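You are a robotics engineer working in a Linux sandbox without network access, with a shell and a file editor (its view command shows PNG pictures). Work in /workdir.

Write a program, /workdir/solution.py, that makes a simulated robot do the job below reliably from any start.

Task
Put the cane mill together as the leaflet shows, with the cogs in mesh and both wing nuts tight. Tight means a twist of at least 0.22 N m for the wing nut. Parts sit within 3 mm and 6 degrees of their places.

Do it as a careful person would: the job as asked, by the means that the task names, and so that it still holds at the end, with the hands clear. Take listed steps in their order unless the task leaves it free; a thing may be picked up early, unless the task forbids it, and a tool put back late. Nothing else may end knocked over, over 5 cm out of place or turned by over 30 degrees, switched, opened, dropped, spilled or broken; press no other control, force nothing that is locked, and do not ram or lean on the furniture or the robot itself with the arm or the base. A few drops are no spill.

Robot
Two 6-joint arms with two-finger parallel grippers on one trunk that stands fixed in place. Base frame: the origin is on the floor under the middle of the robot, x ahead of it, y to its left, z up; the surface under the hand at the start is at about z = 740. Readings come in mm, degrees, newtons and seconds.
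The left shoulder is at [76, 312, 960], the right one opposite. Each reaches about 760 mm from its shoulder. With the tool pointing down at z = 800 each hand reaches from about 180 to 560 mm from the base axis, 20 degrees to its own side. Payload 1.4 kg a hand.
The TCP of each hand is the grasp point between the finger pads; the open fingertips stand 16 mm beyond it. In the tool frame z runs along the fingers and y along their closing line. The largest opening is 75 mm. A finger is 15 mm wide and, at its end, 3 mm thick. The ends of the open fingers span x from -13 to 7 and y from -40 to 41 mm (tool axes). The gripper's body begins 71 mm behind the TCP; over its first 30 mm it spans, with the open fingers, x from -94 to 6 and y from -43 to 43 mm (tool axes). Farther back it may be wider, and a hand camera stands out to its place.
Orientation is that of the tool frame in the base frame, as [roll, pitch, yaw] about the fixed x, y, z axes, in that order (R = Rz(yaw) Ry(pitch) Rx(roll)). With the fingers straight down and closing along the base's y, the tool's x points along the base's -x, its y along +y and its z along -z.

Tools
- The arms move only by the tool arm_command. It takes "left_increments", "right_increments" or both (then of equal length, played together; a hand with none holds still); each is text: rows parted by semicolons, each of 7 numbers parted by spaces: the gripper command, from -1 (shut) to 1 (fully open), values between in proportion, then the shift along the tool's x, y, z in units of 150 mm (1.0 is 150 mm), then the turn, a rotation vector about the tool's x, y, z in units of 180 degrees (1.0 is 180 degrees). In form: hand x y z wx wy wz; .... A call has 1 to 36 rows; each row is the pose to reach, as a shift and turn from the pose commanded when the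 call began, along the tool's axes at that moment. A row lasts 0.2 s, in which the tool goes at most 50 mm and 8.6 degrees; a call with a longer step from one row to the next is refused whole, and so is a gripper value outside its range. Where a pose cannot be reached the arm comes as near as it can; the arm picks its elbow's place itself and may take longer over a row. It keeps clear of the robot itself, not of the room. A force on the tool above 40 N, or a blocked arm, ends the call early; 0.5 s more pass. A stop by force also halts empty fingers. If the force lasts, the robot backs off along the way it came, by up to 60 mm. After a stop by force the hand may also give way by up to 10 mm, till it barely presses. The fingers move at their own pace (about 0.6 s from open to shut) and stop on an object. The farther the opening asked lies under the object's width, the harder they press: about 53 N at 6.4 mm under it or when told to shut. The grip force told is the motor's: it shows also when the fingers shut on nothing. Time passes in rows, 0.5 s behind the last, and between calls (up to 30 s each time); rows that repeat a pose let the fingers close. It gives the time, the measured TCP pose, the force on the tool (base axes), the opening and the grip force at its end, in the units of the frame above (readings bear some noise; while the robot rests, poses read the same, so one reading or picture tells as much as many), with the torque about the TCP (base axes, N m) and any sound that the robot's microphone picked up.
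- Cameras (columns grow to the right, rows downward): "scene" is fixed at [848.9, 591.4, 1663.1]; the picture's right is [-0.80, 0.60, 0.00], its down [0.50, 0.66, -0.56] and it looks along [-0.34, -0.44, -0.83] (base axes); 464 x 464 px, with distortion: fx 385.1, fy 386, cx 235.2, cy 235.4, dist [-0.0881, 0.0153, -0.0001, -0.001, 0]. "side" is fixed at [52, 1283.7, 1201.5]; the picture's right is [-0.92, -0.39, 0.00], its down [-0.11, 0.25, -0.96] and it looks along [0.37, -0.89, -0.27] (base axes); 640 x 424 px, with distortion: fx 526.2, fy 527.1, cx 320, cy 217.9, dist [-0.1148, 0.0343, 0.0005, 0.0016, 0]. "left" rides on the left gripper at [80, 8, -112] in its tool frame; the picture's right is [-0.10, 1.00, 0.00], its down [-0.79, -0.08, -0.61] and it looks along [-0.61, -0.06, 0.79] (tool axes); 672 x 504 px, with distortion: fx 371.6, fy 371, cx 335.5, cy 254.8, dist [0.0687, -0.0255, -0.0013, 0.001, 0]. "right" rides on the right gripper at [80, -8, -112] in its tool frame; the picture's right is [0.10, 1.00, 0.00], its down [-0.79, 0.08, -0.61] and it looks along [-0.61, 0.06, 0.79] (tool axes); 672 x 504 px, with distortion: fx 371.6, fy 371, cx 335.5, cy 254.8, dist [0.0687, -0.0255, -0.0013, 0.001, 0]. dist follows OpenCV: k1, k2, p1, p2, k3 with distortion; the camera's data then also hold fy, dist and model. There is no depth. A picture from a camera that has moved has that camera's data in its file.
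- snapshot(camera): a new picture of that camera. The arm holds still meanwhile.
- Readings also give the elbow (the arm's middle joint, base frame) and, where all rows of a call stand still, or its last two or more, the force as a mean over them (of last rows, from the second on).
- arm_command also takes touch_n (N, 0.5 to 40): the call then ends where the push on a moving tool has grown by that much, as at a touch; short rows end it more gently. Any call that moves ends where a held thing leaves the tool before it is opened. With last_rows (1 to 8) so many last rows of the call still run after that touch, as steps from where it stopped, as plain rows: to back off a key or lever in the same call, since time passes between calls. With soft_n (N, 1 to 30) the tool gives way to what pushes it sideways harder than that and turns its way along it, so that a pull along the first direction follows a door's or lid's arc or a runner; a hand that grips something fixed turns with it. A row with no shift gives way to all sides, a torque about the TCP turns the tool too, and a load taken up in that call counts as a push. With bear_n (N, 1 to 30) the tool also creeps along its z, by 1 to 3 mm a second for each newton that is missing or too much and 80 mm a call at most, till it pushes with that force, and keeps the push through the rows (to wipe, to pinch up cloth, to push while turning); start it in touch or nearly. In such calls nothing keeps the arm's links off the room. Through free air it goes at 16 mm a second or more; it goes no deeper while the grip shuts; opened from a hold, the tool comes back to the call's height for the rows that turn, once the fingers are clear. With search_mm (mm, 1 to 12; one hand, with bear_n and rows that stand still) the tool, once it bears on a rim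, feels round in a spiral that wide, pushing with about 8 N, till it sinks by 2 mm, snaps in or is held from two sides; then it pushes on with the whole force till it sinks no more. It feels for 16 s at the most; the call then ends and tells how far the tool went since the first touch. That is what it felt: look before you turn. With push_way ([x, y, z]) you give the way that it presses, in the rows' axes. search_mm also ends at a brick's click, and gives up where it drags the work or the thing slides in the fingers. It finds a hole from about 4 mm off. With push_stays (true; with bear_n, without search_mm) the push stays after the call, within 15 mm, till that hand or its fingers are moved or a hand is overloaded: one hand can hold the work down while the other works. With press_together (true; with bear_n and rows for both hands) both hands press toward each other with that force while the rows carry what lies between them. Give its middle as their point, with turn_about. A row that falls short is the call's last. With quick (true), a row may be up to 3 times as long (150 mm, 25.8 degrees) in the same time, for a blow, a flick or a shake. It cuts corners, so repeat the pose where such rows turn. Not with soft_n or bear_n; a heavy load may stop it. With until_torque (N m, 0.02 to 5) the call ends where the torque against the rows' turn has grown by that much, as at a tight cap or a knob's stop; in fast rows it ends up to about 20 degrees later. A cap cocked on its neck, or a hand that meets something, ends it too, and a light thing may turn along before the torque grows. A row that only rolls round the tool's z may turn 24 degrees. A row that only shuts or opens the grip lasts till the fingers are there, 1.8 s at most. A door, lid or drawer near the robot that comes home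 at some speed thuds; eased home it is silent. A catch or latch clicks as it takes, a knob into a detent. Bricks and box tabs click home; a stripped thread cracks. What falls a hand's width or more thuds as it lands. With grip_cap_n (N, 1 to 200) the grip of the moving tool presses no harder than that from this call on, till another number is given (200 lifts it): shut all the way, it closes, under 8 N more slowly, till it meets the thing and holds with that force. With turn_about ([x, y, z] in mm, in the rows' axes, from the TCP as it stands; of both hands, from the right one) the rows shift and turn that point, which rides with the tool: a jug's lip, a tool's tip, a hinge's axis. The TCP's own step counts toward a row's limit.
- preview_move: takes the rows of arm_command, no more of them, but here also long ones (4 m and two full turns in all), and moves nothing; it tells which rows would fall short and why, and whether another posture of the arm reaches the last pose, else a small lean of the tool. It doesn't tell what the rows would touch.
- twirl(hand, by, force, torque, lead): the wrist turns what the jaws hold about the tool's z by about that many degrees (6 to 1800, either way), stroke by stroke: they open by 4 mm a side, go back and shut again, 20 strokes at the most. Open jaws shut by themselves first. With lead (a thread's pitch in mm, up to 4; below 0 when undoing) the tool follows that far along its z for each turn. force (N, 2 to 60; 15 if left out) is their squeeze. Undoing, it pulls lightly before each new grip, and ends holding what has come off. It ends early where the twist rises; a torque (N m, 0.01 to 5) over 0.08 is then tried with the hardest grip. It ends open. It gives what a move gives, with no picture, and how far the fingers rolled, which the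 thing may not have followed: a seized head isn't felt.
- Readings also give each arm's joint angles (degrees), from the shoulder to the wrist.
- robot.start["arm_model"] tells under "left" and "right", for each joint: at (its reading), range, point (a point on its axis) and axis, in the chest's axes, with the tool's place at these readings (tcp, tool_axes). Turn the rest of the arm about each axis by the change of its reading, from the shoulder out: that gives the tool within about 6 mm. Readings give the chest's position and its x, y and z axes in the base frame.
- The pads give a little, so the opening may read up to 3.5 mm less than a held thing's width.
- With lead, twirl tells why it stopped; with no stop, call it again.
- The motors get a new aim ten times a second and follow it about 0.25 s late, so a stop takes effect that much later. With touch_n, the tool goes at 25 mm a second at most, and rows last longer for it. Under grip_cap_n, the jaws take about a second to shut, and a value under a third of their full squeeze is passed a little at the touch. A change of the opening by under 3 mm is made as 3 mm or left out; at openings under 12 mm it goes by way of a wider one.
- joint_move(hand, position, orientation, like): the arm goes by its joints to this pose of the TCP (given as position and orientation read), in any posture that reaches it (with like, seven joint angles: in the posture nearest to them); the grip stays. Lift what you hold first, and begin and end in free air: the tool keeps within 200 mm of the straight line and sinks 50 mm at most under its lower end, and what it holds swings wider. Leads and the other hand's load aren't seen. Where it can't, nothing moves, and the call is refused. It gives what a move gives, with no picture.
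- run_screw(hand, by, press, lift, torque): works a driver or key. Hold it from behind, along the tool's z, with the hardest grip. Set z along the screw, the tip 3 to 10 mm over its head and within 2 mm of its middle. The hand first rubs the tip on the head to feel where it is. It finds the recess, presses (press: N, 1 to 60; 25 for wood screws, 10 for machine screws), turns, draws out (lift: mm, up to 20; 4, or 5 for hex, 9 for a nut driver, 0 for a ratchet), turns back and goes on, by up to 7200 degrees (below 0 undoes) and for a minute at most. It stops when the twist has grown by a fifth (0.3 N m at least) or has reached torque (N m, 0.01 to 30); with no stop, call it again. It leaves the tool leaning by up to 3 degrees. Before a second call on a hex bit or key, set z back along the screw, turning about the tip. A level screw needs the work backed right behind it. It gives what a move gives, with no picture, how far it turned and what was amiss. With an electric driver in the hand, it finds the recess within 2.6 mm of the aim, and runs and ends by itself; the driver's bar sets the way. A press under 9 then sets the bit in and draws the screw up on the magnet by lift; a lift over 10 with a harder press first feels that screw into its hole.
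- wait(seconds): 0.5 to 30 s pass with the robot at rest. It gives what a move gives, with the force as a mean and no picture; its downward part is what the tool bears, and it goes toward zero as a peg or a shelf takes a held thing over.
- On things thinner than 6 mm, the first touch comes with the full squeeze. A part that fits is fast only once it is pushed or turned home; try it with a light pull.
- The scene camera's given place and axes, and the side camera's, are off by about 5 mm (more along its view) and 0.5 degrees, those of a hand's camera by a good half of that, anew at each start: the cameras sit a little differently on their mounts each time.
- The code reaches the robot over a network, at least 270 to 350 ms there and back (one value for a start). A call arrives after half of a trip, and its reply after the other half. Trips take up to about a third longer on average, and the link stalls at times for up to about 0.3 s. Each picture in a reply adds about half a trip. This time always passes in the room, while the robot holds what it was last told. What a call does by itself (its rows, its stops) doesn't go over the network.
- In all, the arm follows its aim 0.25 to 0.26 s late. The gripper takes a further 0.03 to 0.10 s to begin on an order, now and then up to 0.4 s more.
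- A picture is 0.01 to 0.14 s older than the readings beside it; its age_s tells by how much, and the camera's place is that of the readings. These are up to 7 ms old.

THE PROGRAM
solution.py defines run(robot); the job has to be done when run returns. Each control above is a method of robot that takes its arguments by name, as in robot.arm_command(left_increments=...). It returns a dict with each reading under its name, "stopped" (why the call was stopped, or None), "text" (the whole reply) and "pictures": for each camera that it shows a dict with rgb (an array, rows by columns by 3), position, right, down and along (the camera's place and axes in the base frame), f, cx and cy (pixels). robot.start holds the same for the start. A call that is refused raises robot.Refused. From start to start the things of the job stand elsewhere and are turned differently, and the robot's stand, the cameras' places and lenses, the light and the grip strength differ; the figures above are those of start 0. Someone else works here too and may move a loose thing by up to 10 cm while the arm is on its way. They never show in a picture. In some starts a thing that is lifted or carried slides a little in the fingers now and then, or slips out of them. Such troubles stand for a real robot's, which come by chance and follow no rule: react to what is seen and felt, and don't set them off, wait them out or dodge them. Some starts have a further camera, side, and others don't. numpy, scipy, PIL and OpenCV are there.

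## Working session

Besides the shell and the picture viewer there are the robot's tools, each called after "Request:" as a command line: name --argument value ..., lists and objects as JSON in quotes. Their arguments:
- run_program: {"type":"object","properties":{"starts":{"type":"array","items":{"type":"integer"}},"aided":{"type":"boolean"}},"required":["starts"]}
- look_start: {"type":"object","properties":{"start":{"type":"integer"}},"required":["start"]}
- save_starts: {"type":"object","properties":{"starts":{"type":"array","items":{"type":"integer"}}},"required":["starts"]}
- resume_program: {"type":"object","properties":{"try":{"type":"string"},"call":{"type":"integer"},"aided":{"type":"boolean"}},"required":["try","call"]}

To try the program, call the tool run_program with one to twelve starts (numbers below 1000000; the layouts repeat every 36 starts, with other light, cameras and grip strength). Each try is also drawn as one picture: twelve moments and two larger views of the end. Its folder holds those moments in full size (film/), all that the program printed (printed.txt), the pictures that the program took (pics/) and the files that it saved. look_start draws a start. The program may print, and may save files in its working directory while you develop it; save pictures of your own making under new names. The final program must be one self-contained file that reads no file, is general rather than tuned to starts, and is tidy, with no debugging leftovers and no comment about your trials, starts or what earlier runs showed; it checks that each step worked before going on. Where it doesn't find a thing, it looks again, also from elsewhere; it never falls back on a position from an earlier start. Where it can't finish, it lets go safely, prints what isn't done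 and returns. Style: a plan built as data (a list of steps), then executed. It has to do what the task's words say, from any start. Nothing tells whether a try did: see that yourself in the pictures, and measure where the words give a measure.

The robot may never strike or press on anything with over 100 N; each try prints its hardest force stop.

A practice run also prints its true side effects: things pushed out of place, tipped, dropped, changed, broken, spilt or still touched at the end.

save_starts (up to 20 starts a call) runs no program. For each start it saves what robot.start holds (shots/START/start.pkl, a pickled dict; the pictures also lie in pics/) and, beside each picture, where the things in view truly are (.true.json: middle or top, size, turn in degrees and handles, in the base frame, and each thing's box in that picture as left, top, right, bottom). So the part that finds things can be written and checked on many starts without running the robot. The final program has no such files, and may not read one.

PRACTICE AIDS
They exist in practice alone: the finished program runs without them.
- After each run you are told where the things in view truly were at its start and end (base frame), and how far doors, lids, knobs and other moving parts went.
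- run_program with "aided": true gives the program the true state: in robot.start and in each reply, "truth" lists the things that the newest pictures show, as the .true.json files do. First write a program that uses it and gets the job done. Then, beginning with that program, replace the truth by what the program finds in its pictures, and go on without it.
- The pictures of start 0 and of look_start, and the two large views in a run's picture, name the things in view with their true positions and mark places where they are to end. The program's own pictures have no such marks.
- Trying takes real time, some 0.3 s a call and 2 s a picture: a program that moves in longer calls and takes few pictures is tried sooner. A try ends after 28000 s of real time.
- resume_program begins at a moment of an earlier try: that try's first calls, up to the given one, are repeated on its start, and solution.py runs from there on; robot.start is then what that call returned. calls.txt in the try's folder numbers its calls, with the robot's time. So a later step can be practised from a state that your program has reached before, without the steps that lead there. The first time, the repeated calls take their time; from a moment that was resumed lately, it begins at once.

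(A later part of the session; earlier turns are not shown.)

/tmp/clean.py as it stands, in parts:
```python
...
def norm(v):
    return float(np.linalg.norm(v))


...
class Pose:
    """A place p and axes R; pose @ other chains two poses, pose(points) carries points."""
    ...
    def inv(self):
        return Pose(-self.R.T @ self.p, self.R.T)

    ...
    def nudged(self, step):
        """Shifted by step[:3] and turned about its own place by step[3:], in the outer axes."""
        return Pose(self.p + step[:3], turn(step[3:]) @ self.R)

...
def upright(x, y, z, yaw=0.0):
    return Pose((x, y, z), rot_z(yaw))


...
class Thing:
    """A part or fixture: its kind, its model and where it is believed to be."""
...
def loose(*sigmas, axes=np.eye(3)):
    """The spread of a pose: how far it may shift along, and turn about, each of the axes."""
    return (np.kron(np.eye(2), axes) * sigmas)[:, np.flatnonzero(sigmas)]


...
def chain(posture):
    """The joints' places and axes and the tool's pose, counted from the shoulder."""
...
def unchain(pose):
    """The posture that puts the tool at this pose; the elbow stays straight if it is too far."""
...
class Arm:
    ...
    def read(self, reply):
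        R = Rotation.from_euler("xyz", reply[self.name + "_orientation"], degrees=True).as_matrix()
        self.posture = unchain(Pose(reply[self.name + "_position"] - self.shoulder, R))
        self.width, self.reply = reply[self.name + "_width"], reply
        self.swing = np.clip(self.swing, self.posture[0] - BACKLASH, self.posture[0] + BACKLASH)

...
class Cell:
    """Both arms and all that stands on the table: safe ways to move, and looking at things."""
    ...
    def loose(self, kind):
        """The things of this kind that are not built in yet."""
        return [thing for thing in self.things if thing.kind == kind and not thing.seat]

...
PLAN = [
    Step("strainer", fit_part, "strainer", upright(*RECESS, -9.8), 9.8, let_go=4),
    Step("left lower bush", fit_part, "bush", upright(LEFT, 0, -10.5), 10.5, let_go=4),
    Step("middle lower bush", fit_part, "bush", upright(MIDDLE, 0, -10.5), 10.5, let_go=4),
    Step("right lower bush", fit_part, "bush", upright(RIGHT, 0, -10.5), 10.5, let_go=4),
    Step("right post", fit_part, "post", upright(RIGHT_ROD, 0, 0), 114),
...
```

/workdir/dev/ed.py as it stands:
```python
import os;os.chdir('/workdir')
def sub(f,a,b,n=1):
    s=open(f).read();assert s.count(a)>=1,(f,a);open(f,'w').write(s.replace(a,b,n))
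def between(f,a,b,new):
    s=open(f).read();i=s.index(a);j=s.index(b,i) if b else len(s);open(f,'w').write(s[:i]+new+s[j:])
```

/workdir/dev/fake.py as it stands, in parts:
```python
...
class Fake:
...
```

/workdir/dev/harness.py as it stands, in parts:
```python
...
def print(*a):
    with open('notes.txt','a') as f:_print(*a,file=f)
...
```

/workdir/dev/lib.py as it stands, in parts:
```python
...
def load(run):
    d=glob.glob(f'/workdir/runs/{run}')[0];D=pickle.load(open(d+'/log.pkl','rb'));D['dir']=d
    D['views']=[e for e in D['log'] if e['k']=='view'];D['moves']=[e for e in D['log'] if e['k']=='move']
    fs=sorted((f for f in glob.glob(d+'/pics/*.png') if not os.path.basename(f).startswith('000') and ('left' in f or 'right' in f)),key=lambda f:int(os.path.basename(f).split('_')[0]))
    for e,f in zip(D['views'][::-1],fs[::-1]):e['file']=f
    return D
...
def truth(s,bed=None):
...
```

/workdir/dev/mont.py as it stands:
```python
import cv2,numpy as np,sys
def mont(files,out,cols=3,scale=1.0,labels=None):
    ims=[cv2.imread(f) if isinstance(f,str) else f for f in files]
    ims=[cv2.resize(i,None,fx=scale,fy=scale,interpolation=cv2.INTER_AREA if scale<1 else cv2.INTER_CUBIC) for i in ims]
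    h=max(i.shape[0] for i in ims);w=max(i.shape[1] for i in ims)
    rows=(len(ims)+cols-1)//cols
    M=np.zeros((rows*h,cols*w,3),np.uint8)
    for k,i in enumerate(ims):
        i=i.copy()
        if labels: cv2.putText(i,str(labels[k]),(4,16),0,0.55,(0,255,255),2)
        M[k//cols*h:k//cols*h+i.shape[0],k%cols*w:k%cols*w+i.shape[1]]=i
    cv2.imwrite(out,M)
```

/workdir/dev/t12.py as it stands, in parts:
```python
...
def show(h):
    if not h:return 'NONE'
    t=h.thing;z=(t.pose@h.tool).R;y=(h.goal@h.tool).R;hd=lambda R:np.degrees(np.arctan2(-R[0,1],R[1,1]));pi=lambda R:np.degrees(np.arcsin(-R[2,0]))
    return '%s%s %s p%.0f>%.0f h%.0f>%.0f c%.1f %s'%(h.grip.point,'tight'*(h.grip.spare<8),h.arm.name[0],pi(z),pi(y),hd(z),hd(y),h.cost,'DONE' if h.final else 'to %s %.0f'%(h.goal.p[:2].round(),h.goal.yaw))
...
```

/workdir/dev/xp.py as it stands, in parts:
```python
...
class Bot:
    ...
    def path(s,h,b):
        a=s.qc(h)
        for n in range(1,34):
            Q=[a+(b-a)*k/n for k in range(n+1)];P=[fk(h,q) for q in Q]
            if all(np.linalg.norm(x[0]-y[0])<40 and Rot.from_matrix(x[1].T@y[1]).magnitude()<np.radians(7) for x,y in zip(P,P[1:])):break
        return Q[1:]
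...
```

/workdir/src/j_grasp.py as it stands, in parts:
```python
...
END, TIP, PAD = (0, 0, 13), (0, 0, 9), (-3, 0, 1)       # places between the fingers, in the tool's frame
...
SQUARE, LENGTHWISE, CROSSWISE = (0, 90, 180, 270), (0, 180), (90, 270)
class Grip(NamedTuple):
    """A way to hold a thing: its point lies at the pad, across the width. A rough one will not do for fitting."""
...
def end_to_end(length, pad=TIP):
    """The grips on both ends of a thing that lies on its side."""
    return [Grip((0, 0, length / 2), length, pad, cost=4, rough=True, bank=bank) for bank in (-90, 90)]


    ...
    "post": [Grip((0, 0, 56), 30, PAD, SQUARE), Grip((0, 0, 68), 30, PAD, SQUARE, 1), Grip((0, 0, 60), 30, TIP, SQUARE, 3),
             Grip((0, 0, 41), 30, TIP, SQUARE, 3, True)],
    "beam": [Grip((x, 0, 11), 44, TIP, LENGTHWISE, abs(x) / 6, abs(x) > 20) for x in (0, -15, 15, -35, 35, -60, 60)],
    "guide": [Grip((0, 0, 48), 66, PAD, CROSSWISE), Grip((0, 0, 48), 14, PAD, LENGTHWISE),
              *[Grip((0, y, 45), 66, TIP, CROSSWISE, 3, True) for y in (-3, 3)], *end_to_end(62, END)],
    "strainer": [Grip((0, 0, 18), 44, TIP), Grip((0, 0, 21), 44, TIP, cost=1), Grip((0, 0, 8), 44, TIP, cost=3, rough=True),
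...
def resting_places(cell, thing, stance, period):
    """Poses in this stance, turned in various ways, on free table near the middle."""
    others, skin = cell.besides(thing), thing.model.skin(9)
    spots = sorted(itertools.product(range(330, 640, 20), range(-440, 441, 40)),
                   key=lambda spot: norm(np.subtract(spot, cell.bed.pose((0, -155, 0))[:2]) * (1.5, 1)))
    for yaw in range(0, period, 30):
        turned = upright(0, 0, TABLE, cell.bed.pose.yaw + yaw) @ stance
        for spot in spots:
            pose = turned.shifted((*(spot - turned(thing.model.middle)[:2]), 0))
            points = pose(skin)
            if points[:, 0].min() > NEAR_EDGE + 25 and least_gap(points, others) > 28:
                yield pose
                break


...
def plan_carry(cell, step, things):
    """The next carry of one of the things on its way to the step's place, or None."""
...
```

```bash
cd /workdir/dev; python3 - <<'E'
from ed import *
sub('src/j_grasp.py','''for y in (-3, 3)], *end_to_end(62, END)],''','''for y in (-3, 3)], *end_to_end(62, END),
              Grip((0, 0, 56), 66, END, CROSSWISE, 4, True)],''')
sub('src/j_grasp.py','''             Grip((0, 0, 41), 30, TIP, SQUARE, 3, True)],''','''             Grip((0, 0, 41), 30, TIP, SQUARE, 3, True), Grip((0, 0, 74), 30, END, SQUARE, 5, True)],''')
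sub('src/j_grasp.py','''    spots = sorted(itertools.product(range(330, 640, 20), range(-440, 441, 40)),
                   key=lambda spot: norm(np.subtract(spot, cell.bed.pose((0, -155, 0))[:2]) * (1.5, 1)))''','''    spots = list(itertools.product(range(330, 640, 20), range(-440, 441, 40))) + cell.dice.uniform(-6, 6, 2)
    spots = sorted(spots, key=lambda spot: norm((spot - cell.bed.pose((0, -155, 0))[:2]) * (1.5, 1)))''')
E
python3 t12.py 031_start127 right_post_square guide 2
cat > t13.py <<'E'
"""planner dry run over layouts with random arm errors: t13.py first last seed"""
from t12 import *
rng=np.random.default_rng(int(sys.argv[3]))
for s in range(int(sys.argv[1]),int(sys.argv[2])):
    c=Cell(Fake(s));c.bed=Thing('bed',upright(520,40,774,-90));c.things=[c.bed]+truth(s)+[Thing('wing nut',upright(330,-250-60*k,740,s*37+50*k)) for k in (0,1)];t0=time.time()
    for a in c.arms.values():a.errors=a.errors+np.r_[rng.normal(0,(1,.7,1,2.5,1.5,1.5)),[0]*15]
    print(s,end=' ')
    for step in PLAN:
        if step.work not in(fit_part,fit_crank):continue
        things=sorted(c.loose(step.kind),key=lambda t:t.pose.p[0])[:3];o=[];cost=0
        if not things:print('[none',step.name,']',end='');continue
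        for k in range(6):
            h=plan_carry(c,step,things);o.append(show(h))
            if not h:break
            cost=max(cost,h.cost);t=h.thing;things=sorted(c.loose(step.kind),key=lambda t:t.pose.p[0])[:3]
            if h.final:break
            t.pose=h.goal.nudged(np.r_[rng.normal(0,2.5,2),0,0,0,rng.normal(0,.5)])
        t=t if h else things[0];t.seat=t.pose=c.bed.pose@step.place
        if not h or len(o)>2 or cost>22:print('\n   ',step.name,' | '.join(o),end='')
    print('\n  %.0fs'%(time.time()-t0),flush=True)
E
(python3 t13.py 0 18 1 > /tmp/o1.txt 2>&1 &) ; timeout 560 python3 t13.py 18 36 2 > /tmp/o2.txt 2>&1; cat /tmp/o1.txt /tmp/o2.txt
```

```text
NONE 4s
NONE 3s
0 
  76s
1 
  85s
2 
  92s
3 
  103s
4 
  117s
18 
  73s
19 
    guide NONE
  97s
20 
  97s
21 
  100s
22 
  85s
23 
  86s
```

```bash
cd /workdir/runs; awk '/ right post$/{p=1} / left post$/{p=0} p' 031_start134/notes.txt | cut -c1-170 | head -90; echo; awk '/ right wing nut$/{p=1} / right wing nut tight$/{p=0} p' 031_start124/notes.txt | cut -c1-200 | head -60
```

```text
    145 368 right post
    145 368 plan True left 12.1 [ 7.7  0.2 -6.4] 0.0 0.0 56.0
    148 380 far 0.5 [444.7 517.2 739.7]
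    150 383 near 0.5 [446.8 515.8 740.8]
    156 396 took 29.6 [-0.6 -0.3 -2.9] [ 0.2 -0.   0.4]
right post: the post has slipped out of the fingers
    159 406 right post
    161 409 sought [468. 369. 740.] 0.3 603.2 268.6 777.2 90.0
    165 420 examined post 0.2 [603.9 268.5 777.2] 89.5 [-0.1 -1.   0. ] 22.8 90.0 21.2 1.0 20.8 0.0 18.3 98.0 12.3 99.0 13.2 95.0 18.3 98.0
    167 430 sought [457.4 442.4 740. ]
    169 434 sought [380. 430. 740.] 0.5 401.2 368.1 752.2 90.1
    173 444 examined post 1.1 [400.1 368.2 750.8] 90.3 [-0.9  0.4 -0. ] 106.8 90.0 104.7 90.0 104.6 90.0 102.4 92.0 79.0 88.0 51.9 88.0 59.8 88.0
    173 444 plan False left 24.1 [ 2.4  4.4 -8.7] 0.0 0.0 41.0
    175 460 far 0.4 [403.  367.  754.1]
    177 463 near 0.4 [403.7 366.3 755.4]
    183 476 took 29.4 [ 1.  -0.6 -1.9] [ 0.2 -0.   0.5]
    187 490 down [1.8 0.4 0.2] [ 0.2 -0.3 -0.1] F [-1.1  0.4  2.2]
    194 505 examined post 1.1 [347.4  26.8 735.3] 0.1 [0. 0. 1.] 113.4 0.0 113.3 0.0 113.3 0.0 113.2 0.0 107.4 180.0 56.6 179.0 61.8 179.0
    194 505 rests True [ 0.8 -6.9 -7.3  8.7 -4.7 -0.2]
    194 505 plan True right 6.1 [ 5.   0.1 -8.7] 0.0 0.0 56.0
    197 525 far 0.8 [346.1  31.6 738.4]
    199 528 near 0.7 [346.5  31.  739.2]
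    207 547 took 29.5 [ 0.1 -0.5 -2.2] [2.  0.  1.2]
    211 558 slide 0.5 0.6 0.5 0.3
    211 558 staged [ -9.8  -4.2 142.3] [0.3 0.8 0.8] F [-3.6 -1.5 -2.5]
    215 563 slide 0.6
    215 563 looked [ -4.9  -3.  123.9] [-0.1 -0.   0.9] F [-2.2 -0.8 -0.7]
    218 573 aimed 0.0 [ -4.2  -0.  125.6] [ 1.7 -2.3  0.5] F [-0.7 -1.  -1.2]
    219 575 sunk [ -7.5  -3.1 114.9] [ 0.7 -2.8  1. ] F [-2.2 -0.7  0.9]
    220 577 pressed [ -8.   -3.7 113.4] [ 0.5 -2.8  1. ] F [-0.4  0.2  6.7]
    224 581 slide 0.6
    224 581 looked [ -5.   -1.6 131.2] [0.6 0.6 0.7] F [3.8 3.  0.3]
    227 590 aimed 0.0 [ -4.6   1.  131.1] [ 2.1 -1.3  0.4] F [2.1 1.6 0.3]
    228 593 sunk [ -6.6  -2.3 114.9] [ 0.6 -2.2  0.8] F [-1.5 -1.   1.6]
    229 595 pressed [ -6.9  -3.1 114. ] [ 0.4 -2.1  1. ] F [0.6 0.1 6.1]
    233 598 slide 0.6
    233 598 looked [ -6.9  -3.6 134.6] [0.5 0.7 0.7] F [3.8 2.1 1.3]
    236 608 aimed 0.0 [ -4.7  -1.9 131. ] [ 1.8 -1.6  0.3] F [2.5 2.  0.7]
    237 611 sunk [ -7.1  -5.5 115.8] [ 0.3 -2.3  0.7] F [-1.  -2.6  2. ]
    238 613 pressed [ -7.4  -6.4 114.6] [ 0.1 -2.4  0.8] F [-0.4 -1.2  6.9]
    242 616 slide 0.6 0.6 0.6 0.5
    242 616 looked [ -7.2  -3.2 134. ] [0.8 0.7 0.7] F [2.9 2.2 0.6]
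    245 626 aimed 0.0 [ -3.3   1.  130.7] [ 2.7 -2.1 -0. ] F [ 2.   1.8 -0.4]
    246 629 sunk [ -6.1  -2.3 116.5] [ 1.4 -2.8  0.4] F [-1.7 -0.7  2.2]
    247 631 pressed [ -6.7  -3.3 115.3] [ 1.2 -2.8  0.5] F [-3.2 -2.3  5.8]
    251 635 slide 0.6
    251 635 looked [ -5.2  -1.9 132. ] [1.  0.8 0.7] F [3.  3.1 0. ]
    254 644 aimed 0.0 [ -6.1  -0.2 130.3] [ 2.4 -0.9  0.5] F [ 2.1  1.1 -0.6]
    255 647 sunk [ -9.3  -4.2 115.7] [ 0.9 -1.7  1.1] F [-1.2 -0.5  1.4]
    256 649 pressed [-10.   -5.2 114.3] [ 0.7 -1.7  1.2] F [-3.8 -2.   5.9]
    260 653 slide 0.6
    260 653 looked [ -6.7  -3.2 132.4] [0.7 0.7 0.9] F [ 2.5  2.3 -0.5]
    263 662 aimed 0.0 [ -2.8  -1.4 129. ] [ 2.1 -1.9  0.3] F [1.4 0.1 0. ]
    264 665 sunk [ -5.   -4.7 115.9] [ 0.8 -2.6  0.8] F [-2.1 -2.   2.5]
    265 666 pressed [ -5.6  -5.6 114.7] [ 0.4 -2.6  0.8] F [-3.6 -2.3  6.4]
    269 670 slide 0.6
    269 670 looked [ -7.6  -2.8 130.9] [0.7 0.7 0.7] F [ 3.4  2.  -0.1]
    272 679 aimed 0.0 [ -4.7   1.5 129.3] [ 2.8 -2.2  0.1] F [ 0.8 -0.3  0.1]
    273 682 sunk [ -6.7  -1.9 115.4] [ 1.5 -3.   0.6] F [-2.  -1.8  1.9]
    274 684 pressed [ -7.2  -3.  114.2] [ 1.3 -2.9  0.6] F [-2.5 -1.5  6.1]
    278 688 slide 0.6
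    278 688 looked [ -6.1  -2.  132. ] [0.8 0.7 0.8] F [3.  2.2 0.6]
    281 697 aimed 0.0 [ -6.7  -1.9 132. ] [ 1.9 -1.2  0.6] F [1.3 0.5 0. ]
    282 700 sunk [ -9.3  -5.4 115.7] [ 0.3 -2.1  1.2] F [-1.5 -2.2  1.9]
    283 702 pressed [ -9.9  -6.5 114.7] [ 0.1 -2.1  1.3] F [-1.6 -1.4  5.6]
    287 706 slide 0.6
    287 706 looked [ -5.8  -1.9 130.9] [0.7 0.6 0.9] F [4.3 3.2 0.5]
    290 715 aimed 0.0 [ -1.8  -1.  130. ] [ 2.  -2.1  0.3] F [1.5 0.6 0.7]
    291 718 sunk [ -3.6  -4.9 115.8] [ 0.5 -2.9  0.8] F [-1.1 -1.6  1.7]
    292 719 pressed [ -4.2  -5.5 114.4] [ 0.4 -2.8  0.9] F [-1.9 -0.6  5.7]
    296 723 slide 0.6
    296 723 looked [ -6.4  -2.7 132.8] [0.2 0.8 0.9] F [4.  2.8 0.8]
    299 732 aimed 0.0 [ -6.7   2.9 133.5] [ 2.6 -1.1  0.5] F [ 2.3  1.  -1.2]
    300 735 sunk [ -8.6  -1.1 117. ] [ 0.9 -1.9  0.9] F [-1.8 -1.7  0.9]
    301 737 pressed [ -9.3  -1.9 115.6] [ 0.7 -1.9  0.9] F [-2.9 -2.7  6.1]
    305 741 slide 0.6
    305 741 looked [ -6.9  -1.7 130.7] [1.1 0.7 0.8] F [4.2 3.1 0.6]
    308 750 aimed 0.0 [ -3.8  -2.8 130.8] [ 2.2 -2.   0.5] F [ 2.7  2.5 -0.1]
    309 753 sunk [ -6.2  -6.4 116.3] [ 0.7 -2.8  0.9] F [0.  0.5 0.4]
    310 755 pressed [ -6.8  -7.  114.6] [ 0.5 -2.7  1.1] F [-0.8  0.   6.7]
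    314 759 slide 0.6
    314 759 looked [ -5.3  -2.2 132. ] [0.8 0.7 0.5] F [3.3 1.6 0.2]
    317 768 aimed 0.0 [ -3.    2.9 134. ] [ 3.2 -2.  -0.1] F [2.1 0.3 0. ]
    318 771 sunk [ -5.1  -0.8 115.2] [ 1.3 -3.   0.4] F [-0.6 -1.6  1.5]
    319 773 pressed [ -5.8  -1.4 114.1] [ 1.1 -3.   0.5] F [-1.   0.4  6.7]
right post: the post does not go into its place
    323 785 down [ 0.2 -5.7 -0. ] [-0.5 -0.7  0.9] F [-0.9 -1.3  5.1]
    326 789 rests True [-6.9  1.3  0.2  0.1 -0.1  1.2]
    326 789 right post
    326 789 plan True right 7.4 [ 5.   0.1 -8.7] 0.0 0.0 56.0

    366 916 right wing nut
    366 916 plan True right 11.0 [ 1.4  4.  -9.1] 0.0 0.0 10.0
    368 925 far 0.6 [ 382.5 -304.1  739.7]
    370 928 near 0.5 [ 382.5 -302.4  739.6]
    376 940 took 15.6 [-0.9  0.2 -1.5] [-0.1  0.   0.7]
    383 964 slide 0.5 0.5 0.5 0.4
    383 964 staged [ 0.6  1.2 29.4] [0.6 0.6 0.4] F [-3.3 -1.  -1.6]
    386 969 slide 0.6 0.5 0.5 0.4
    386 969 looked [ 1.5 -2.4 15. ] [-0.8 -0.2 -0.8] F [ 0.   0.  -0.2]
    388 978 aimed 0.0 [-0.2  1.1 17.3] [ 0.1  0.3 -0.7] F [ 0.3 -0.3 -0.4]
    389 981 sunk [ 0.8 -0.2  3.5] [-1.2 -0.4 -0.7] F [-2.7 -0.5 -0.9]
    390 982 pressed [ 1.2  0.1 -0.9] [-1.5 -0.7 -0.7] F [-1.6 -0.4  5.3]
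    391 987 twisted [ 1.7 -3.2 -0.5] [-1.5  0.8 -0. ] F [-3.9 -2.5  4.1]
    395 990 left [-0.1 -0.5  0.6 -0.2  0.1 -0.2] 0.3 0.1 0.0 0.1 0.3 0.3
right wing nut: the wing nut is not to be seen in its place
    395 990 right wing nut
    401 1006 examined wing nut 0.9 [510.7 -71.  881.2] 0.7 [ 0. -0.  1.] 78.7 180.0 78.6 180.0 77.8 1.0 77.5 1.0 70.3 178.0 59.3 179.0 70.9 178.0
```

```bash
cd /workdir/dev; python3 - <<'E'
from lib import *
np.set_printoptions(precision=1)
D=load('031_start134');B=Pose(*D['bed'])
for e in D['moves']:
    if 207<=e['call']<=230 or 332<=e['call']<=350:print(e['call'],e['arm'][0],e['caller'][-2:],e['rows'],'at',B.inv()(e['tool']),'q',e['q'],'lead',e['sent']-e['q'],*[t[:60] for t in e['text']])
print(D['arms'])
E
awk '/ right post$/{p=1} / left post$/{p=0} p' ../runs/031_start134/notes.txt | cut -c1-170 | tail -n +90; cat /tmp/o1.txt /tmp/o2.txt | tr '\n' ' '
```

```text
207 r ['slide', 'follow'] 8 at [  10.4 -174.2   73.1] q [ 50.   25.4 106.6  17.9  -1.6 -14.3] lead [-0.8 -0.7 -1.2  0.5 -0.2 -0.1]
208 r ['travel', 'follow'] 20 at [106.   -5.5 192.7] q [30.4 41.1 52.7 59.8 14.9 23.3] lead [-1.3  2.3 -1.5  0.4  0.9  0.5]
209 l ['travel', 'follow'] 21 at [ -9.7 -20.3 225.2] q [-21.7  31.4  65.3  52.4  35.8  45.6] lead [-0.4  1.1 -0.8 -1.   1.   0.5]
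212 r ['slide', 'follow'] 6 at [107.4  -3.4 177.3] q [30.1 41.  56.9 56.2 15.3 23. ] lead [-1.3  2.2 -0.6 -0.3  0.8 -0.6]
213 r ['slide', 'follow'] 4 at [107.6  -3.3 177.3] q [30.1 41.  56.9 56.1 15.3 22.8] lead [-1.3  2.2 -1.4  0.5  0.8 -0.4]
216 r ['feel_in', 'aim'] 9 at [105.6  -1.7 179.4] q [30.5 40.8 57.  55.3 16.6 22.9] lead [-0.6  0.4 -0.8  0.2  0.3 -0.2]
217 r ['feel_in', 'aim'] 9 at [105.9  -2.2 179.2] q [30.8 40.9 57.  55.4 17.6 22.9] lead [-0.5  0.2 -0.6  0.2  0.6 -0. ]
218 r ['feel_in', 'aim'] 9 at [105.8  -2.9 178.8] q [31.2 41.  57.  55.6 18.6 22.9] lead [-0.6  0.1 -0.6  0.1  0.5 -0. ]
219 r ['feel_in', 'sink'] 8 at [102.   -4.9 168.1] q [31.6 42.2 57.1 55.5 18.5 22.8] lead [-0.7  2.6 -0.7 -0.1  0.2  0. ]
220 r ['feel_in', 'press'] 5 at [101.5  -5.4 166.6] q [31.7 42.3 57.1 55.5 18.5 22.9] lead [-0.7  4.2  0.4  1.7 -0.8  0.1]
221 r ['slide', 'follow'] 5 at [102.2  -5.8 183.3] q [31.7 43.1 52.  60.2 18.6 22.9] lead [-0.7  2.2 -2.2  1.   0.1 -0.1]
222 r ['slide', 'follow'] 5 at [106.8  -4.6 184.4] q [29.9 39.9 57.4 55.8 15.1 23. ] lead [-1.2 -0.5 -0.5 -0.5 -0.4  0.6]
225 r ['feel_in', 'aim'] 9 at [106.5  -1.4 184.2] q [30.3 39.9 57.7 55.  16.  23. ] lead [-0.6  0.2 -0.9  0.1  0.6 -0.1]
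226 r ['feel_in', 'aim'] 9 at [106.8  -2.3 184.3] q [30.7 39.9 57.7 55.2 17.  23. ] lead [-0.6  0.3 -0.7 -0.1  0.5  0. ]
227 r ['feel_in', 'aim'] 9 at [106.3  -2.1 184.3] q [31.  39.9 57.8 55.  17.8 23. ] lead [-0.5  0.2 -0.7 -0.   0.6 -0. ]
228 r ['feel_in', 'sink'] 10 at [103.5  -4.  168.2] q [31.3 41.6 58.1 54.8 17.8 23. ] lead [-0.6  2.7 -0.9 -0.   0.  -0.1]
229 r ['feel_in', 'press'] 5 at [103.2  -4.6 167.3] q [31.3 41.6 58.2 54.8 17.6 22.9] lead [-0.6  4.5  0.1  1.9 -0.8  0.1]
230 r ['slide', 'follow'] 5 at [103.5  -4.3 187.6] q [31.3 42.1 52.7 59.6 17.8 22.9] lead [-0.7  2.3 -1.6  0.7  0.1 -0. ]
332 r ['close_on', 'aim'] 9 at [   0.2 -167.8   32.4] q [ 46.3  34.9 101.   20.8 -18.7 -44.9] lead [-0.7  0.5 -0.4  0.2  0.2  0.1]
333 r ['close_on', 'aim'] 9 at [   1.9 -169.    31.3] q [ 46.8  34.9 101.   21.3 -17.3 -44.9] lead [-0.7  0.4 -0.4 -0.   0.1 -0. ]
334 r ['close_on', 'aim'] 9 at [   2.3 -168.5   30.7] q [ 47.2  34.9 101.   21.4 -15.9 -44.9] lead [-0.6  0.4 -0.4 -0.1 -0.  -0.1]
335 r ['close_on', 'sink'] 5 at [   1.6 -173.    24.2] q [ 47.7  35.8 101.   21.3 -16.  -44.9] lead [-0.7  2.3 -0.5 -0.  -0.1 -0.1]
336 r ['close_on', 'sink'] 3 at [   2.2 -174.2   21.5] q [ 47.8  36.1 101.   21.3 -16.  -44.8] lead [-0.7  2.3 -0.5 -0.  -0.1 -0.1]
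337 r ['seize', 'grip'] 3 at [   2.  -174.1   21.4] q [ 47.8  36.2 101.1  21.3 -15.9 -44.9] lead [-0.8  2.3 -0.5  0.1 -0.2 -0.1]
338 r ['slide', 'follow'] 8 at [  -0.8 -173.2   76.9] q [ 48.   30.2  96.8  30.5 -15.9 -44.9] lead [-0.9 -0.6 -1.1  0.4 -0.2 -0. ]
339 r ['travel', 'follow'] 33 at [105.4   1.3 195.9] q [29.7 45.  44.8 64.6 13.6 23.2] lead [-1.4  2.8 -1.7 -0.   0.8  0.5]
340 l ['travel', 'follow'] 4 at [ -5.4 -22.9 221.7] q [-22.1  31.6  65.7  52.1  36.5  45.5] lead [-0.1 -1.8  0.4 -0.7  0.4 -0.5]
343 r ['slide', 'follow'] 7 at [107.   -2.8 183.9] q [29.6 42.7 52.2 59.9 14.2 23.3] lead [-1.3 -0.6 -0.4 -0.3  1.2  0.8]
346 r ['feel_in', 'aim'] 9 at [105.8  -0.9 183.9] q [30.  42.6 52.5 59.1 15.5 23.3] lead [-0.6  0.5 -1.   0.2  0.5 -0. ]
347 r ['feel_in', 'aim'] 9 at [105.4  -1.1 183.1] q [30.4 42.8 52.4 59.2 16.6 23.4] lead [-0.6  0.2 -0.6  0.1  0.5 -0.1]
348 r ['feel_in', 'aim'] 9 at [105.1  -1.4 183.6] q [30.8 42.8 52.4 59.2 17.6 23.3] lead [-0.6  0.4 -0.6 -0.1  0.6  0. ]
349 r ['feel_in', 'sink'] 9 at [102.1  -3.8 168.7] q [31.2 44.2 52.9 58.9 17.6 23.3] lead [-0.6  3.  -1.1  0.2 -0.  -0.1]
{'left': {'errors': array([ 1. , -1.2,  0.5,  1.9,  0.8,  2.6,  0. ,  0.1,  0.1,  0.3,  0.3, -0. ,  0.2,  0.2, -0.8, -0.5,  0.3,  1.2, -0. ,  0.1,  0. ])}, 'right': {'errors': array([ 0.6, -0.9,  0.3, -0.2, -1.4,  2.3, -0. ,  0.1,  0.1,  0.3,  0.3, -0. , -0.2, -0.2, -0.8, -0.6, -0.4,  1. , -0.1,  0.1,  0. ])}}
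    326 789 plan True right 7.4 [ 5.   0.1 -8.7] 0.0 0.0 56.0
    328 796 far 0.5 [344.7  41.9 738.7]
    330 799 near 0.4 [344.3  42.2 739.3]
    338 817 took 29.5 [ 0.6  0.4 -1.2] [-0.   5.1  1. ]
    342 827 slide 0.5 0.6 0.5 0.4
    342 827 staged [-10.5   0.4 144. ] [0.5 1.1 1.5] F [-2.3 -0.4 -0.2]
    345 831 slide 0.6
    345 831 looked [ -5.8  -3.3 129.1] [0.2 0.4 1. ] F [3.3 2.9 1.3]
    348 841 aimed 0.0 [-4.90e+00 -1.00e-01  1.29e+02] [ 2.  -2.2  0.7] F [2.4 0.3 1.2]
    349 843 sunk [ -7.2  -3.8 114.1] [ 0.6 -2.9  1.2] F [-1.8 -1.7  1.7]
      stopped it fell short []
    351 846 pressed [ -7.7  -3.1 115.7] [ 0.8 -2.8  1.2] F [-2.9 -2.9 -2.7]
    355 849 slide 0.7
    355 849 looked [  3.2   2.  122.2] [-0.2  0.1 -0.4] F [4.2 2.5 0.9]
    356 853 aimed 0.0 [ -0.9   2.2 121.6] [-0.4  0.9  0.1] F [-2.9 -1.6 -0.4]
    357 855 sunk [ 4.000e-01 -1.000e-01  1.028e+02] [-2.3 -0.  -0. ] F [-2.8 -0.6  0.1]
    358 857 pressed [ 0.7 -1.3 95.4] [-3.  -0.3  0. ] F [0.4 1.1 3.9]
    359 861 home [ 0.3 -2.1 -1.2] [-1.  -0.1 -0.3] F [-1.4  0.2 12.6]
      stopped stopped in row 2 (right hand): the force on the tool passed its limit at 40 N (the reading []
    364 866 left [-0.7 -0.5  0.8  0.2 -0.2 -0.4] 0.7 0.5 0.4 0.2 0.6 0.3
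0    76s 1    85s 2    92s 3    103s 4    117s 18    73s 19      guide NONE   97s 20    97s 21    100s 22    85s 23    86s 
```

```bash
cd /workdir/dev; python3 - <<'E'
from lib import *
np.set_printoptions(precision=1)
D=load('031_start134');B=Pose(*D['bed'])
for e in D['moves']:
    if e['arm']=='right' and e['call']<=210:print(e['call'],e['caller'][-3:],e['rows'],'q',e['q'],'lead',e['sent']-e['q'],e['ways'][0],e['bias'][0].round(2),*[t[:90] for t in e['text']])
E
```

```text
1 ['get_bearings', 'travel', 'follow'] 5 q [ 0.3 14.8 93.3 71.6  0.8 -0.6] lead [-0.  -1.1  0.1  0.5 -0.1 -0. ] 0.0 0.0
2 ['move', 'travel', 'follow'] 6 q [-16.4  15.8  86.7  71.1  -1.3 -16.2] lead [-0.3  1.  -0.9 -0.4 -0.8 -0.8] -1.0 0.0
20 ['move', 'travel', 'follow'] 21 q [40.9 46.  44.4 73.6  4.3 16.1] lead [ 0.3  1.4 -1.3  0.5  0.6  0.6] 1.0 -0.01
22 ['move', 'travel', 'follow'] 11 q [ 33.1  29.7  76.   51.3  -9.  -26.3] lead [-0.5 -1.6  0.8 -0.9 -0.8 -0.4] -1.0 -0.01
24 ['move', 'travel', 'follow'] 18 q [49.7 48.9 39.  80.2 20.3 56.7] lead [ 0.4  1.6 -1.4  0.9  0.9  0.8] 1.0 -0.06
26 ['move', 'travel', 'follow'] 20 q [-3.8 47.3 41.4 69.2  1.3 -2.7] lead [-0.4 -0.9 -0.7 -0.6 -0.8 -0.6] -1.0 -0.02
28 ['move', 'travel', 'follow'] 8 q [-8.7 20.5 83.6 53.3  1.  -3.1] lead [-0.4 -1.5  0.9 -0.8 -0.6 -0.4] -1.0 -0.02
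30 ['move', 'travel', 'follow'] 7 q [-1.5 11.6 90.7 63.2  1.2 -2.9] lead [ 0.5 -1.   0.3  1.1  0.7  0.5] 1.0 -0.01
32 ['move', 'travel', 'follow'] 7 q [-14.7   8.9  91.1  75.2   1.5  -3.3] lead [-0.3 -1.   0.3  0.6  0.6 -0.4] -1.0 0.03
34 ['move', 'travel', 'follow'] 6 q [-1.7  3.4 96.8 79.9  1.1 -3.1] lead [ 0.6 -0.9  0.6  0.6 -0.4  0.5] 1.0 0.04
36 ['move', 'travel', 'follow'] 7 q [-16.8  16.9  86.2  71.6   0.1 -18.6] lead [-0.4  1.1 -1.1 -0.4 -0.8 -0.5] -1.0 0.09
41 ['move', 'travel', 'follow'] 12 q [-3.4 34.7 96.1 23.9  0.4 -5. ] lead [ 0.4  1.3  0.7 -0.8  0.6  0.8] 1.0 0.06
43 ['seize', 'slide', 'follow'] 6 q [-3.3 38.6 99.  17.1  0.5 -4.7] lead [ 0.5  1.5  0.2 -0.3  0.5  0.6] 1.0 0.05
45 ['seize', 'slide', 'follow'] 5 q [-3.2 40.6 99.2 15.1  0.8 -4.8] lead [ 0.5  1.3  0.4 -0.6  0.5 -0.5] 1.0 0.05
46 ['seize', 'close_on', 'aim'] 9 q [-3.3 40.6 99.2 13.9  0.3 -4.8] lead [ 0.1  0.1 -0.4  0.1 -0.1  0.1] 1.0 0.05
47 ['seize', 'close_on', 'sink'] 5 q [-3.3 41.8 99.1 13.9  0.4 -4.8] lead [ 0.   1.2 -0.3  0.  -0.1  0. ] 0.0 0.05
48 ['seize', 'close_on', 'sink'] 2 q [-3.3 41.9 99.2 13.8  0.4 -4.8] lead [ 0.   1.4 -0.4  0.1 -0.1  0. ] 0.0 0.05
49 ['fit_part', 'seize', 'grip'] 3 q [-3.3 41.9 99.1 13.9  0.3 -4.8] lead [ 0.   1.3 -0.3  0.   0.   0. ] 0.0 0.05
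50 ['lift', 'slide', 'follow'] 8 q [-3.5 36.5 96.  22.7  0.3 -4.7] lead [-0.2 -1.6 -1.   0.5 -0.   0. ] -1.0 0.05
51 ['move', 'travel', 'follow'] 33 q [44.8 58.8 52.6 42.8  2.9  1.5] lead [ 0.2  1.4 -0.9 -0.5  0.6  0.4] 1.0 0.05
55 ['put', 'slide', 'follow'] 6 q [44.5 59.3 55.3 40.   3.1  1.2] lead [-0.3  1.2  0.4 -0.5  0.6 -0.5] -1.0 -0.02
58 ['put', 'feel_in', 'aim'] 9 q [44.5 59.3 55.2 39.2  3.4  1.3] lead [-0.1 -0.1 -0.3 -0.  -0.  -0. ] -1.0 -0.02
59 ['put', 'feel_in', 'sink'] 6 q [44.6 60.8 55.1 39.1  3.3  1.4] lead [-0.1  1.2 -0.2  0.3  0.1 -0.1] 0.0 -0.02
60 ['put', 'feel_in', 'press'] 5 q [44.6 61.4 55.3 38.6  3.3  1.3] lead [-0.1  2.5  0.7  2.6 -0.2  0. ] 0.0 -0.02
61 ['put', 'let_go', 'slacken'] 3 q [44.3 61.3 55.3 38.8  3.7  1.2] lead [ 0.2  0.  -0.3 -0.1 -0.4  0.1] 0.0 -0.02
62 ['let_go', 'slide', 'follow'] 6 q [44.3 59.6 51.5 43.6  3.5  1.1] lead [ 0.4 -1.6 -0.3  0.6 -0.3  0.2] 1.0 -0.02
75 ['withdraw', 'slide', 'follow'] 4 q [44.6 59.  49.7 46.1  3.5  1.2] lead [ 0.2 -1.6 -1.5  1.2 -0.3  0.2] 1.0 -0.02
76 ['move', 'travel', 'follow'] 28 q [-16.8  16.9  86.2  71.9   0.2 -18.6] lead [-0.5 -1.2  0.5  0.7 -0.9 -0.5] -1.0 -0.02
78 ['move', 'travel', 'follow'] 20 q [ 40.9  17.6 126.  -19.3   1.3  -2.5] lead [ 0.3  1.1  0.4 -0.4  0.5  0.6] 1.0 -0.05
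93 ['move', 'travel', 'follow'] 19 q [-16.9  16.7  86.5  71.6  -0.1 -18.5] lead [-0.5 -1.  -1.3  1.  -0.8 -0.6] -1.0 -0.06
105 ['move', 'travel', 'follow'] 19 q [ 36.7  11.9 133.7 -20.7   1.3  -2.4] lead [ 0.4 -1.2  0.6 -1.   0.5  0.5] 1.0 -0.07
130 ['move', 'travel', 'follow'] 18 q [-16.9  16.7  86.4  71.8  -0.2 -18.6] lead [-0.4  1.1 -1.3  0.8 -0.6 -0.6] -1.0 -0.04
132 ['move', 'travel', 'follow'] 19 q [ 16.6  11.6 132.3 -13.5 -27.2 -24.9] lead [ 0.4 -1.2  0.6 -0.7 -1.1 -0.6] 1.0 -0.03
157 ['move', 'travel', 'follow'] 18 q [-16.9  17.1  85.5  72.4  -0.2 -18.6] lead [-0.4  0.7 -0.5  0.3  0.9  0.6] -1.0 -0.03
196 ['move', 'travel', 'follow'] 23 q [ 47.6  23.5 106.8  19.1  -5.7 -14.5] lead [-0.7  2.2  0.3 -0.7 -0.8  0.6] 1.0 -0.03
198 ['seize', 'slide', 'follow'] 6 q [ 47.6  27.7 109.2  12.4  -5.7 -14.6] lead [-1.   2.3 -0.  -0.4 -0.7 -0.7] -1.0 -0.16
200 ['seize', 'slide', 'follow'] 6 q [ 47.6  29.7 110.3   9.9  -5.  -14.2] lead [-1.   2.2  0.1 -0.8  0.4  0.7] -1.0 -0.16
201 ['seize', 'close_on', 'aim'] 9 q [ 48.2  29.7 110.2   8.3  -4.2 -14.3] lead [-0.7  0.3 -0.3  0.2 -0.1  0.1] -1.0 -0.16
202 ['seize', 'close_on', 'aim'] 9 q [ 48.7  29.7 110.2   8.6  -3.1 -14.3] lead [-0.7  0.2 -0.4  0.1  0.   0. ] 0.0 -0.16
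203 ['seize', 'close_on', 'aim'] 9 q [ 49.2  29.6 110.2   8.5  -1.7 -14.4] lead [-0.6  0.3 -0.4  0.1  0.   0. ] 0.0 -0.16
204 ['seize', 'close_on', 'sink'] 8 q [ 49.7  31.  110.2   8.5  -1.7 -14.4] lead [-0.7  2.3 -0.4 -0.1 -0.  -0. ] 0.0 -0.16
205 ['seize', 'close_on', 'sink'] 4 q [ 49.7  31.8 110.3   8.4  -1.7 -14.3] lead [-0.7  2.4 -0.4 -0.  -0.  -0.1] 0.0 -0.16
206 ['fit_part', 'seize', 'grip'] 3 q [ 49.8  32.  110.3   8.3  -1.6 -14.3] lead [-0.8  2.3 -0.5  0.1 -0.2 -0.1] 0.0 -0.16
207 ['lift', 'slide', 'follow'] 8 q [ 50.   25.4 106.6  17.9  -1.6 -14.3] lead [-0.8 -0.7 -1.2  0.5 -0.2 -0.1] -1.0 -0.16
208 ['move', 'travel', 'follow'] 20 q [30.4 41.1 52.7 59.8 14.9 23.3] lead [-1.3  2.3 -1.5  0.4  0.9  0.5] -1.0 -0.16
```

```bash
cd /workdir/dev; head -30 ../runs/031_start134/calls.txt | cut -c1-150; sed -n 155,163p ../runs/031_start134/calls.txt | cut -c1-200; python3 - <<'E'
from lib import *
np.set_printoptions(precision=1)
for run in sorted(glob.glob('/workdir/runs/031_*'))+sorted(glob.glob('/workdir/runs/028_*')):
    try:D=load(os.path.basename(run))
    except Exception:continue
    calls=open(run+'/calls.txt').read().split('\n');jm=[i for i,l in enumerate(calls) if 'joint_move' in l]
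    last={};ev={'left':[],'right':[]}
    for e in D['moves']:
        a=e['arm'];o='left' if a=='right' else 'right';txt=' '.join(e['text'])
        if ev[a] and a in last:
            l=last[a];su=e['sent']-e['q']-e['bias']-e['ways']*e['band']
            # predicted if the command had been reset to the reading
            off=chain(l['sent'])[2].inv()@chain(e['sent'])[2];pred=e['sent']-unchain(chain(l['q'])[2]@off)
            print(os.path.basename(run),e['call'],a[0],set(ev[a]),'surprise',su,'pred',pred)
        ev[a]=[];last[a]=e
        if 'stopped' in txt or 'reach' in txt:ev[o].append('torque' if 'torque' in txt and 'stopped' in txt else 'force' if 'force on' in txt else 'left' if 'stopped' in txt else 'reach')
E
```

```text
1 2.9 s arm_command
2 5.0 s arm_command
3 11.3 s arm_command
4 11.6 s snapshot
5 15.7 s arm_command
6 16.0 s snapshot
7 21.8 s arm_command
8 22.2 s snapshot
9 27.9 s arm_command
10 28.2 s snapshot
11 30.9 s arm_command
12 31.3 s snapshot
13 33.7 s arm_command
14 34.1 s snapshot
15 36.5 s arm_command
16 36.9 s snapshot
17 39.1 s arm_command
18 39.5 s snapshot
19 42.0 s arm_command
20 47.1 s arm_command
21 47.5 s snapshot
22 51.9 s arm_command
23 52.2 s snapshot
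24 58.1 s arm_command
25 58.5 s snapshot
26 64.9 s arm_command
27 65.2 s snapshot
28 67.9 s arm_command
29 68.3 s snapshot
30 70.8 s arm_command
155 393.2 s arm_command
156 395.6 s arm_command
157 400.2 s arm_command
158 404.6 s arm_command
159 405.6 s joint_move
160 409.2 s arm_command
161 409.5 s snapshot
162 414.4 s arm_command
163 414.7 s snapshot
```

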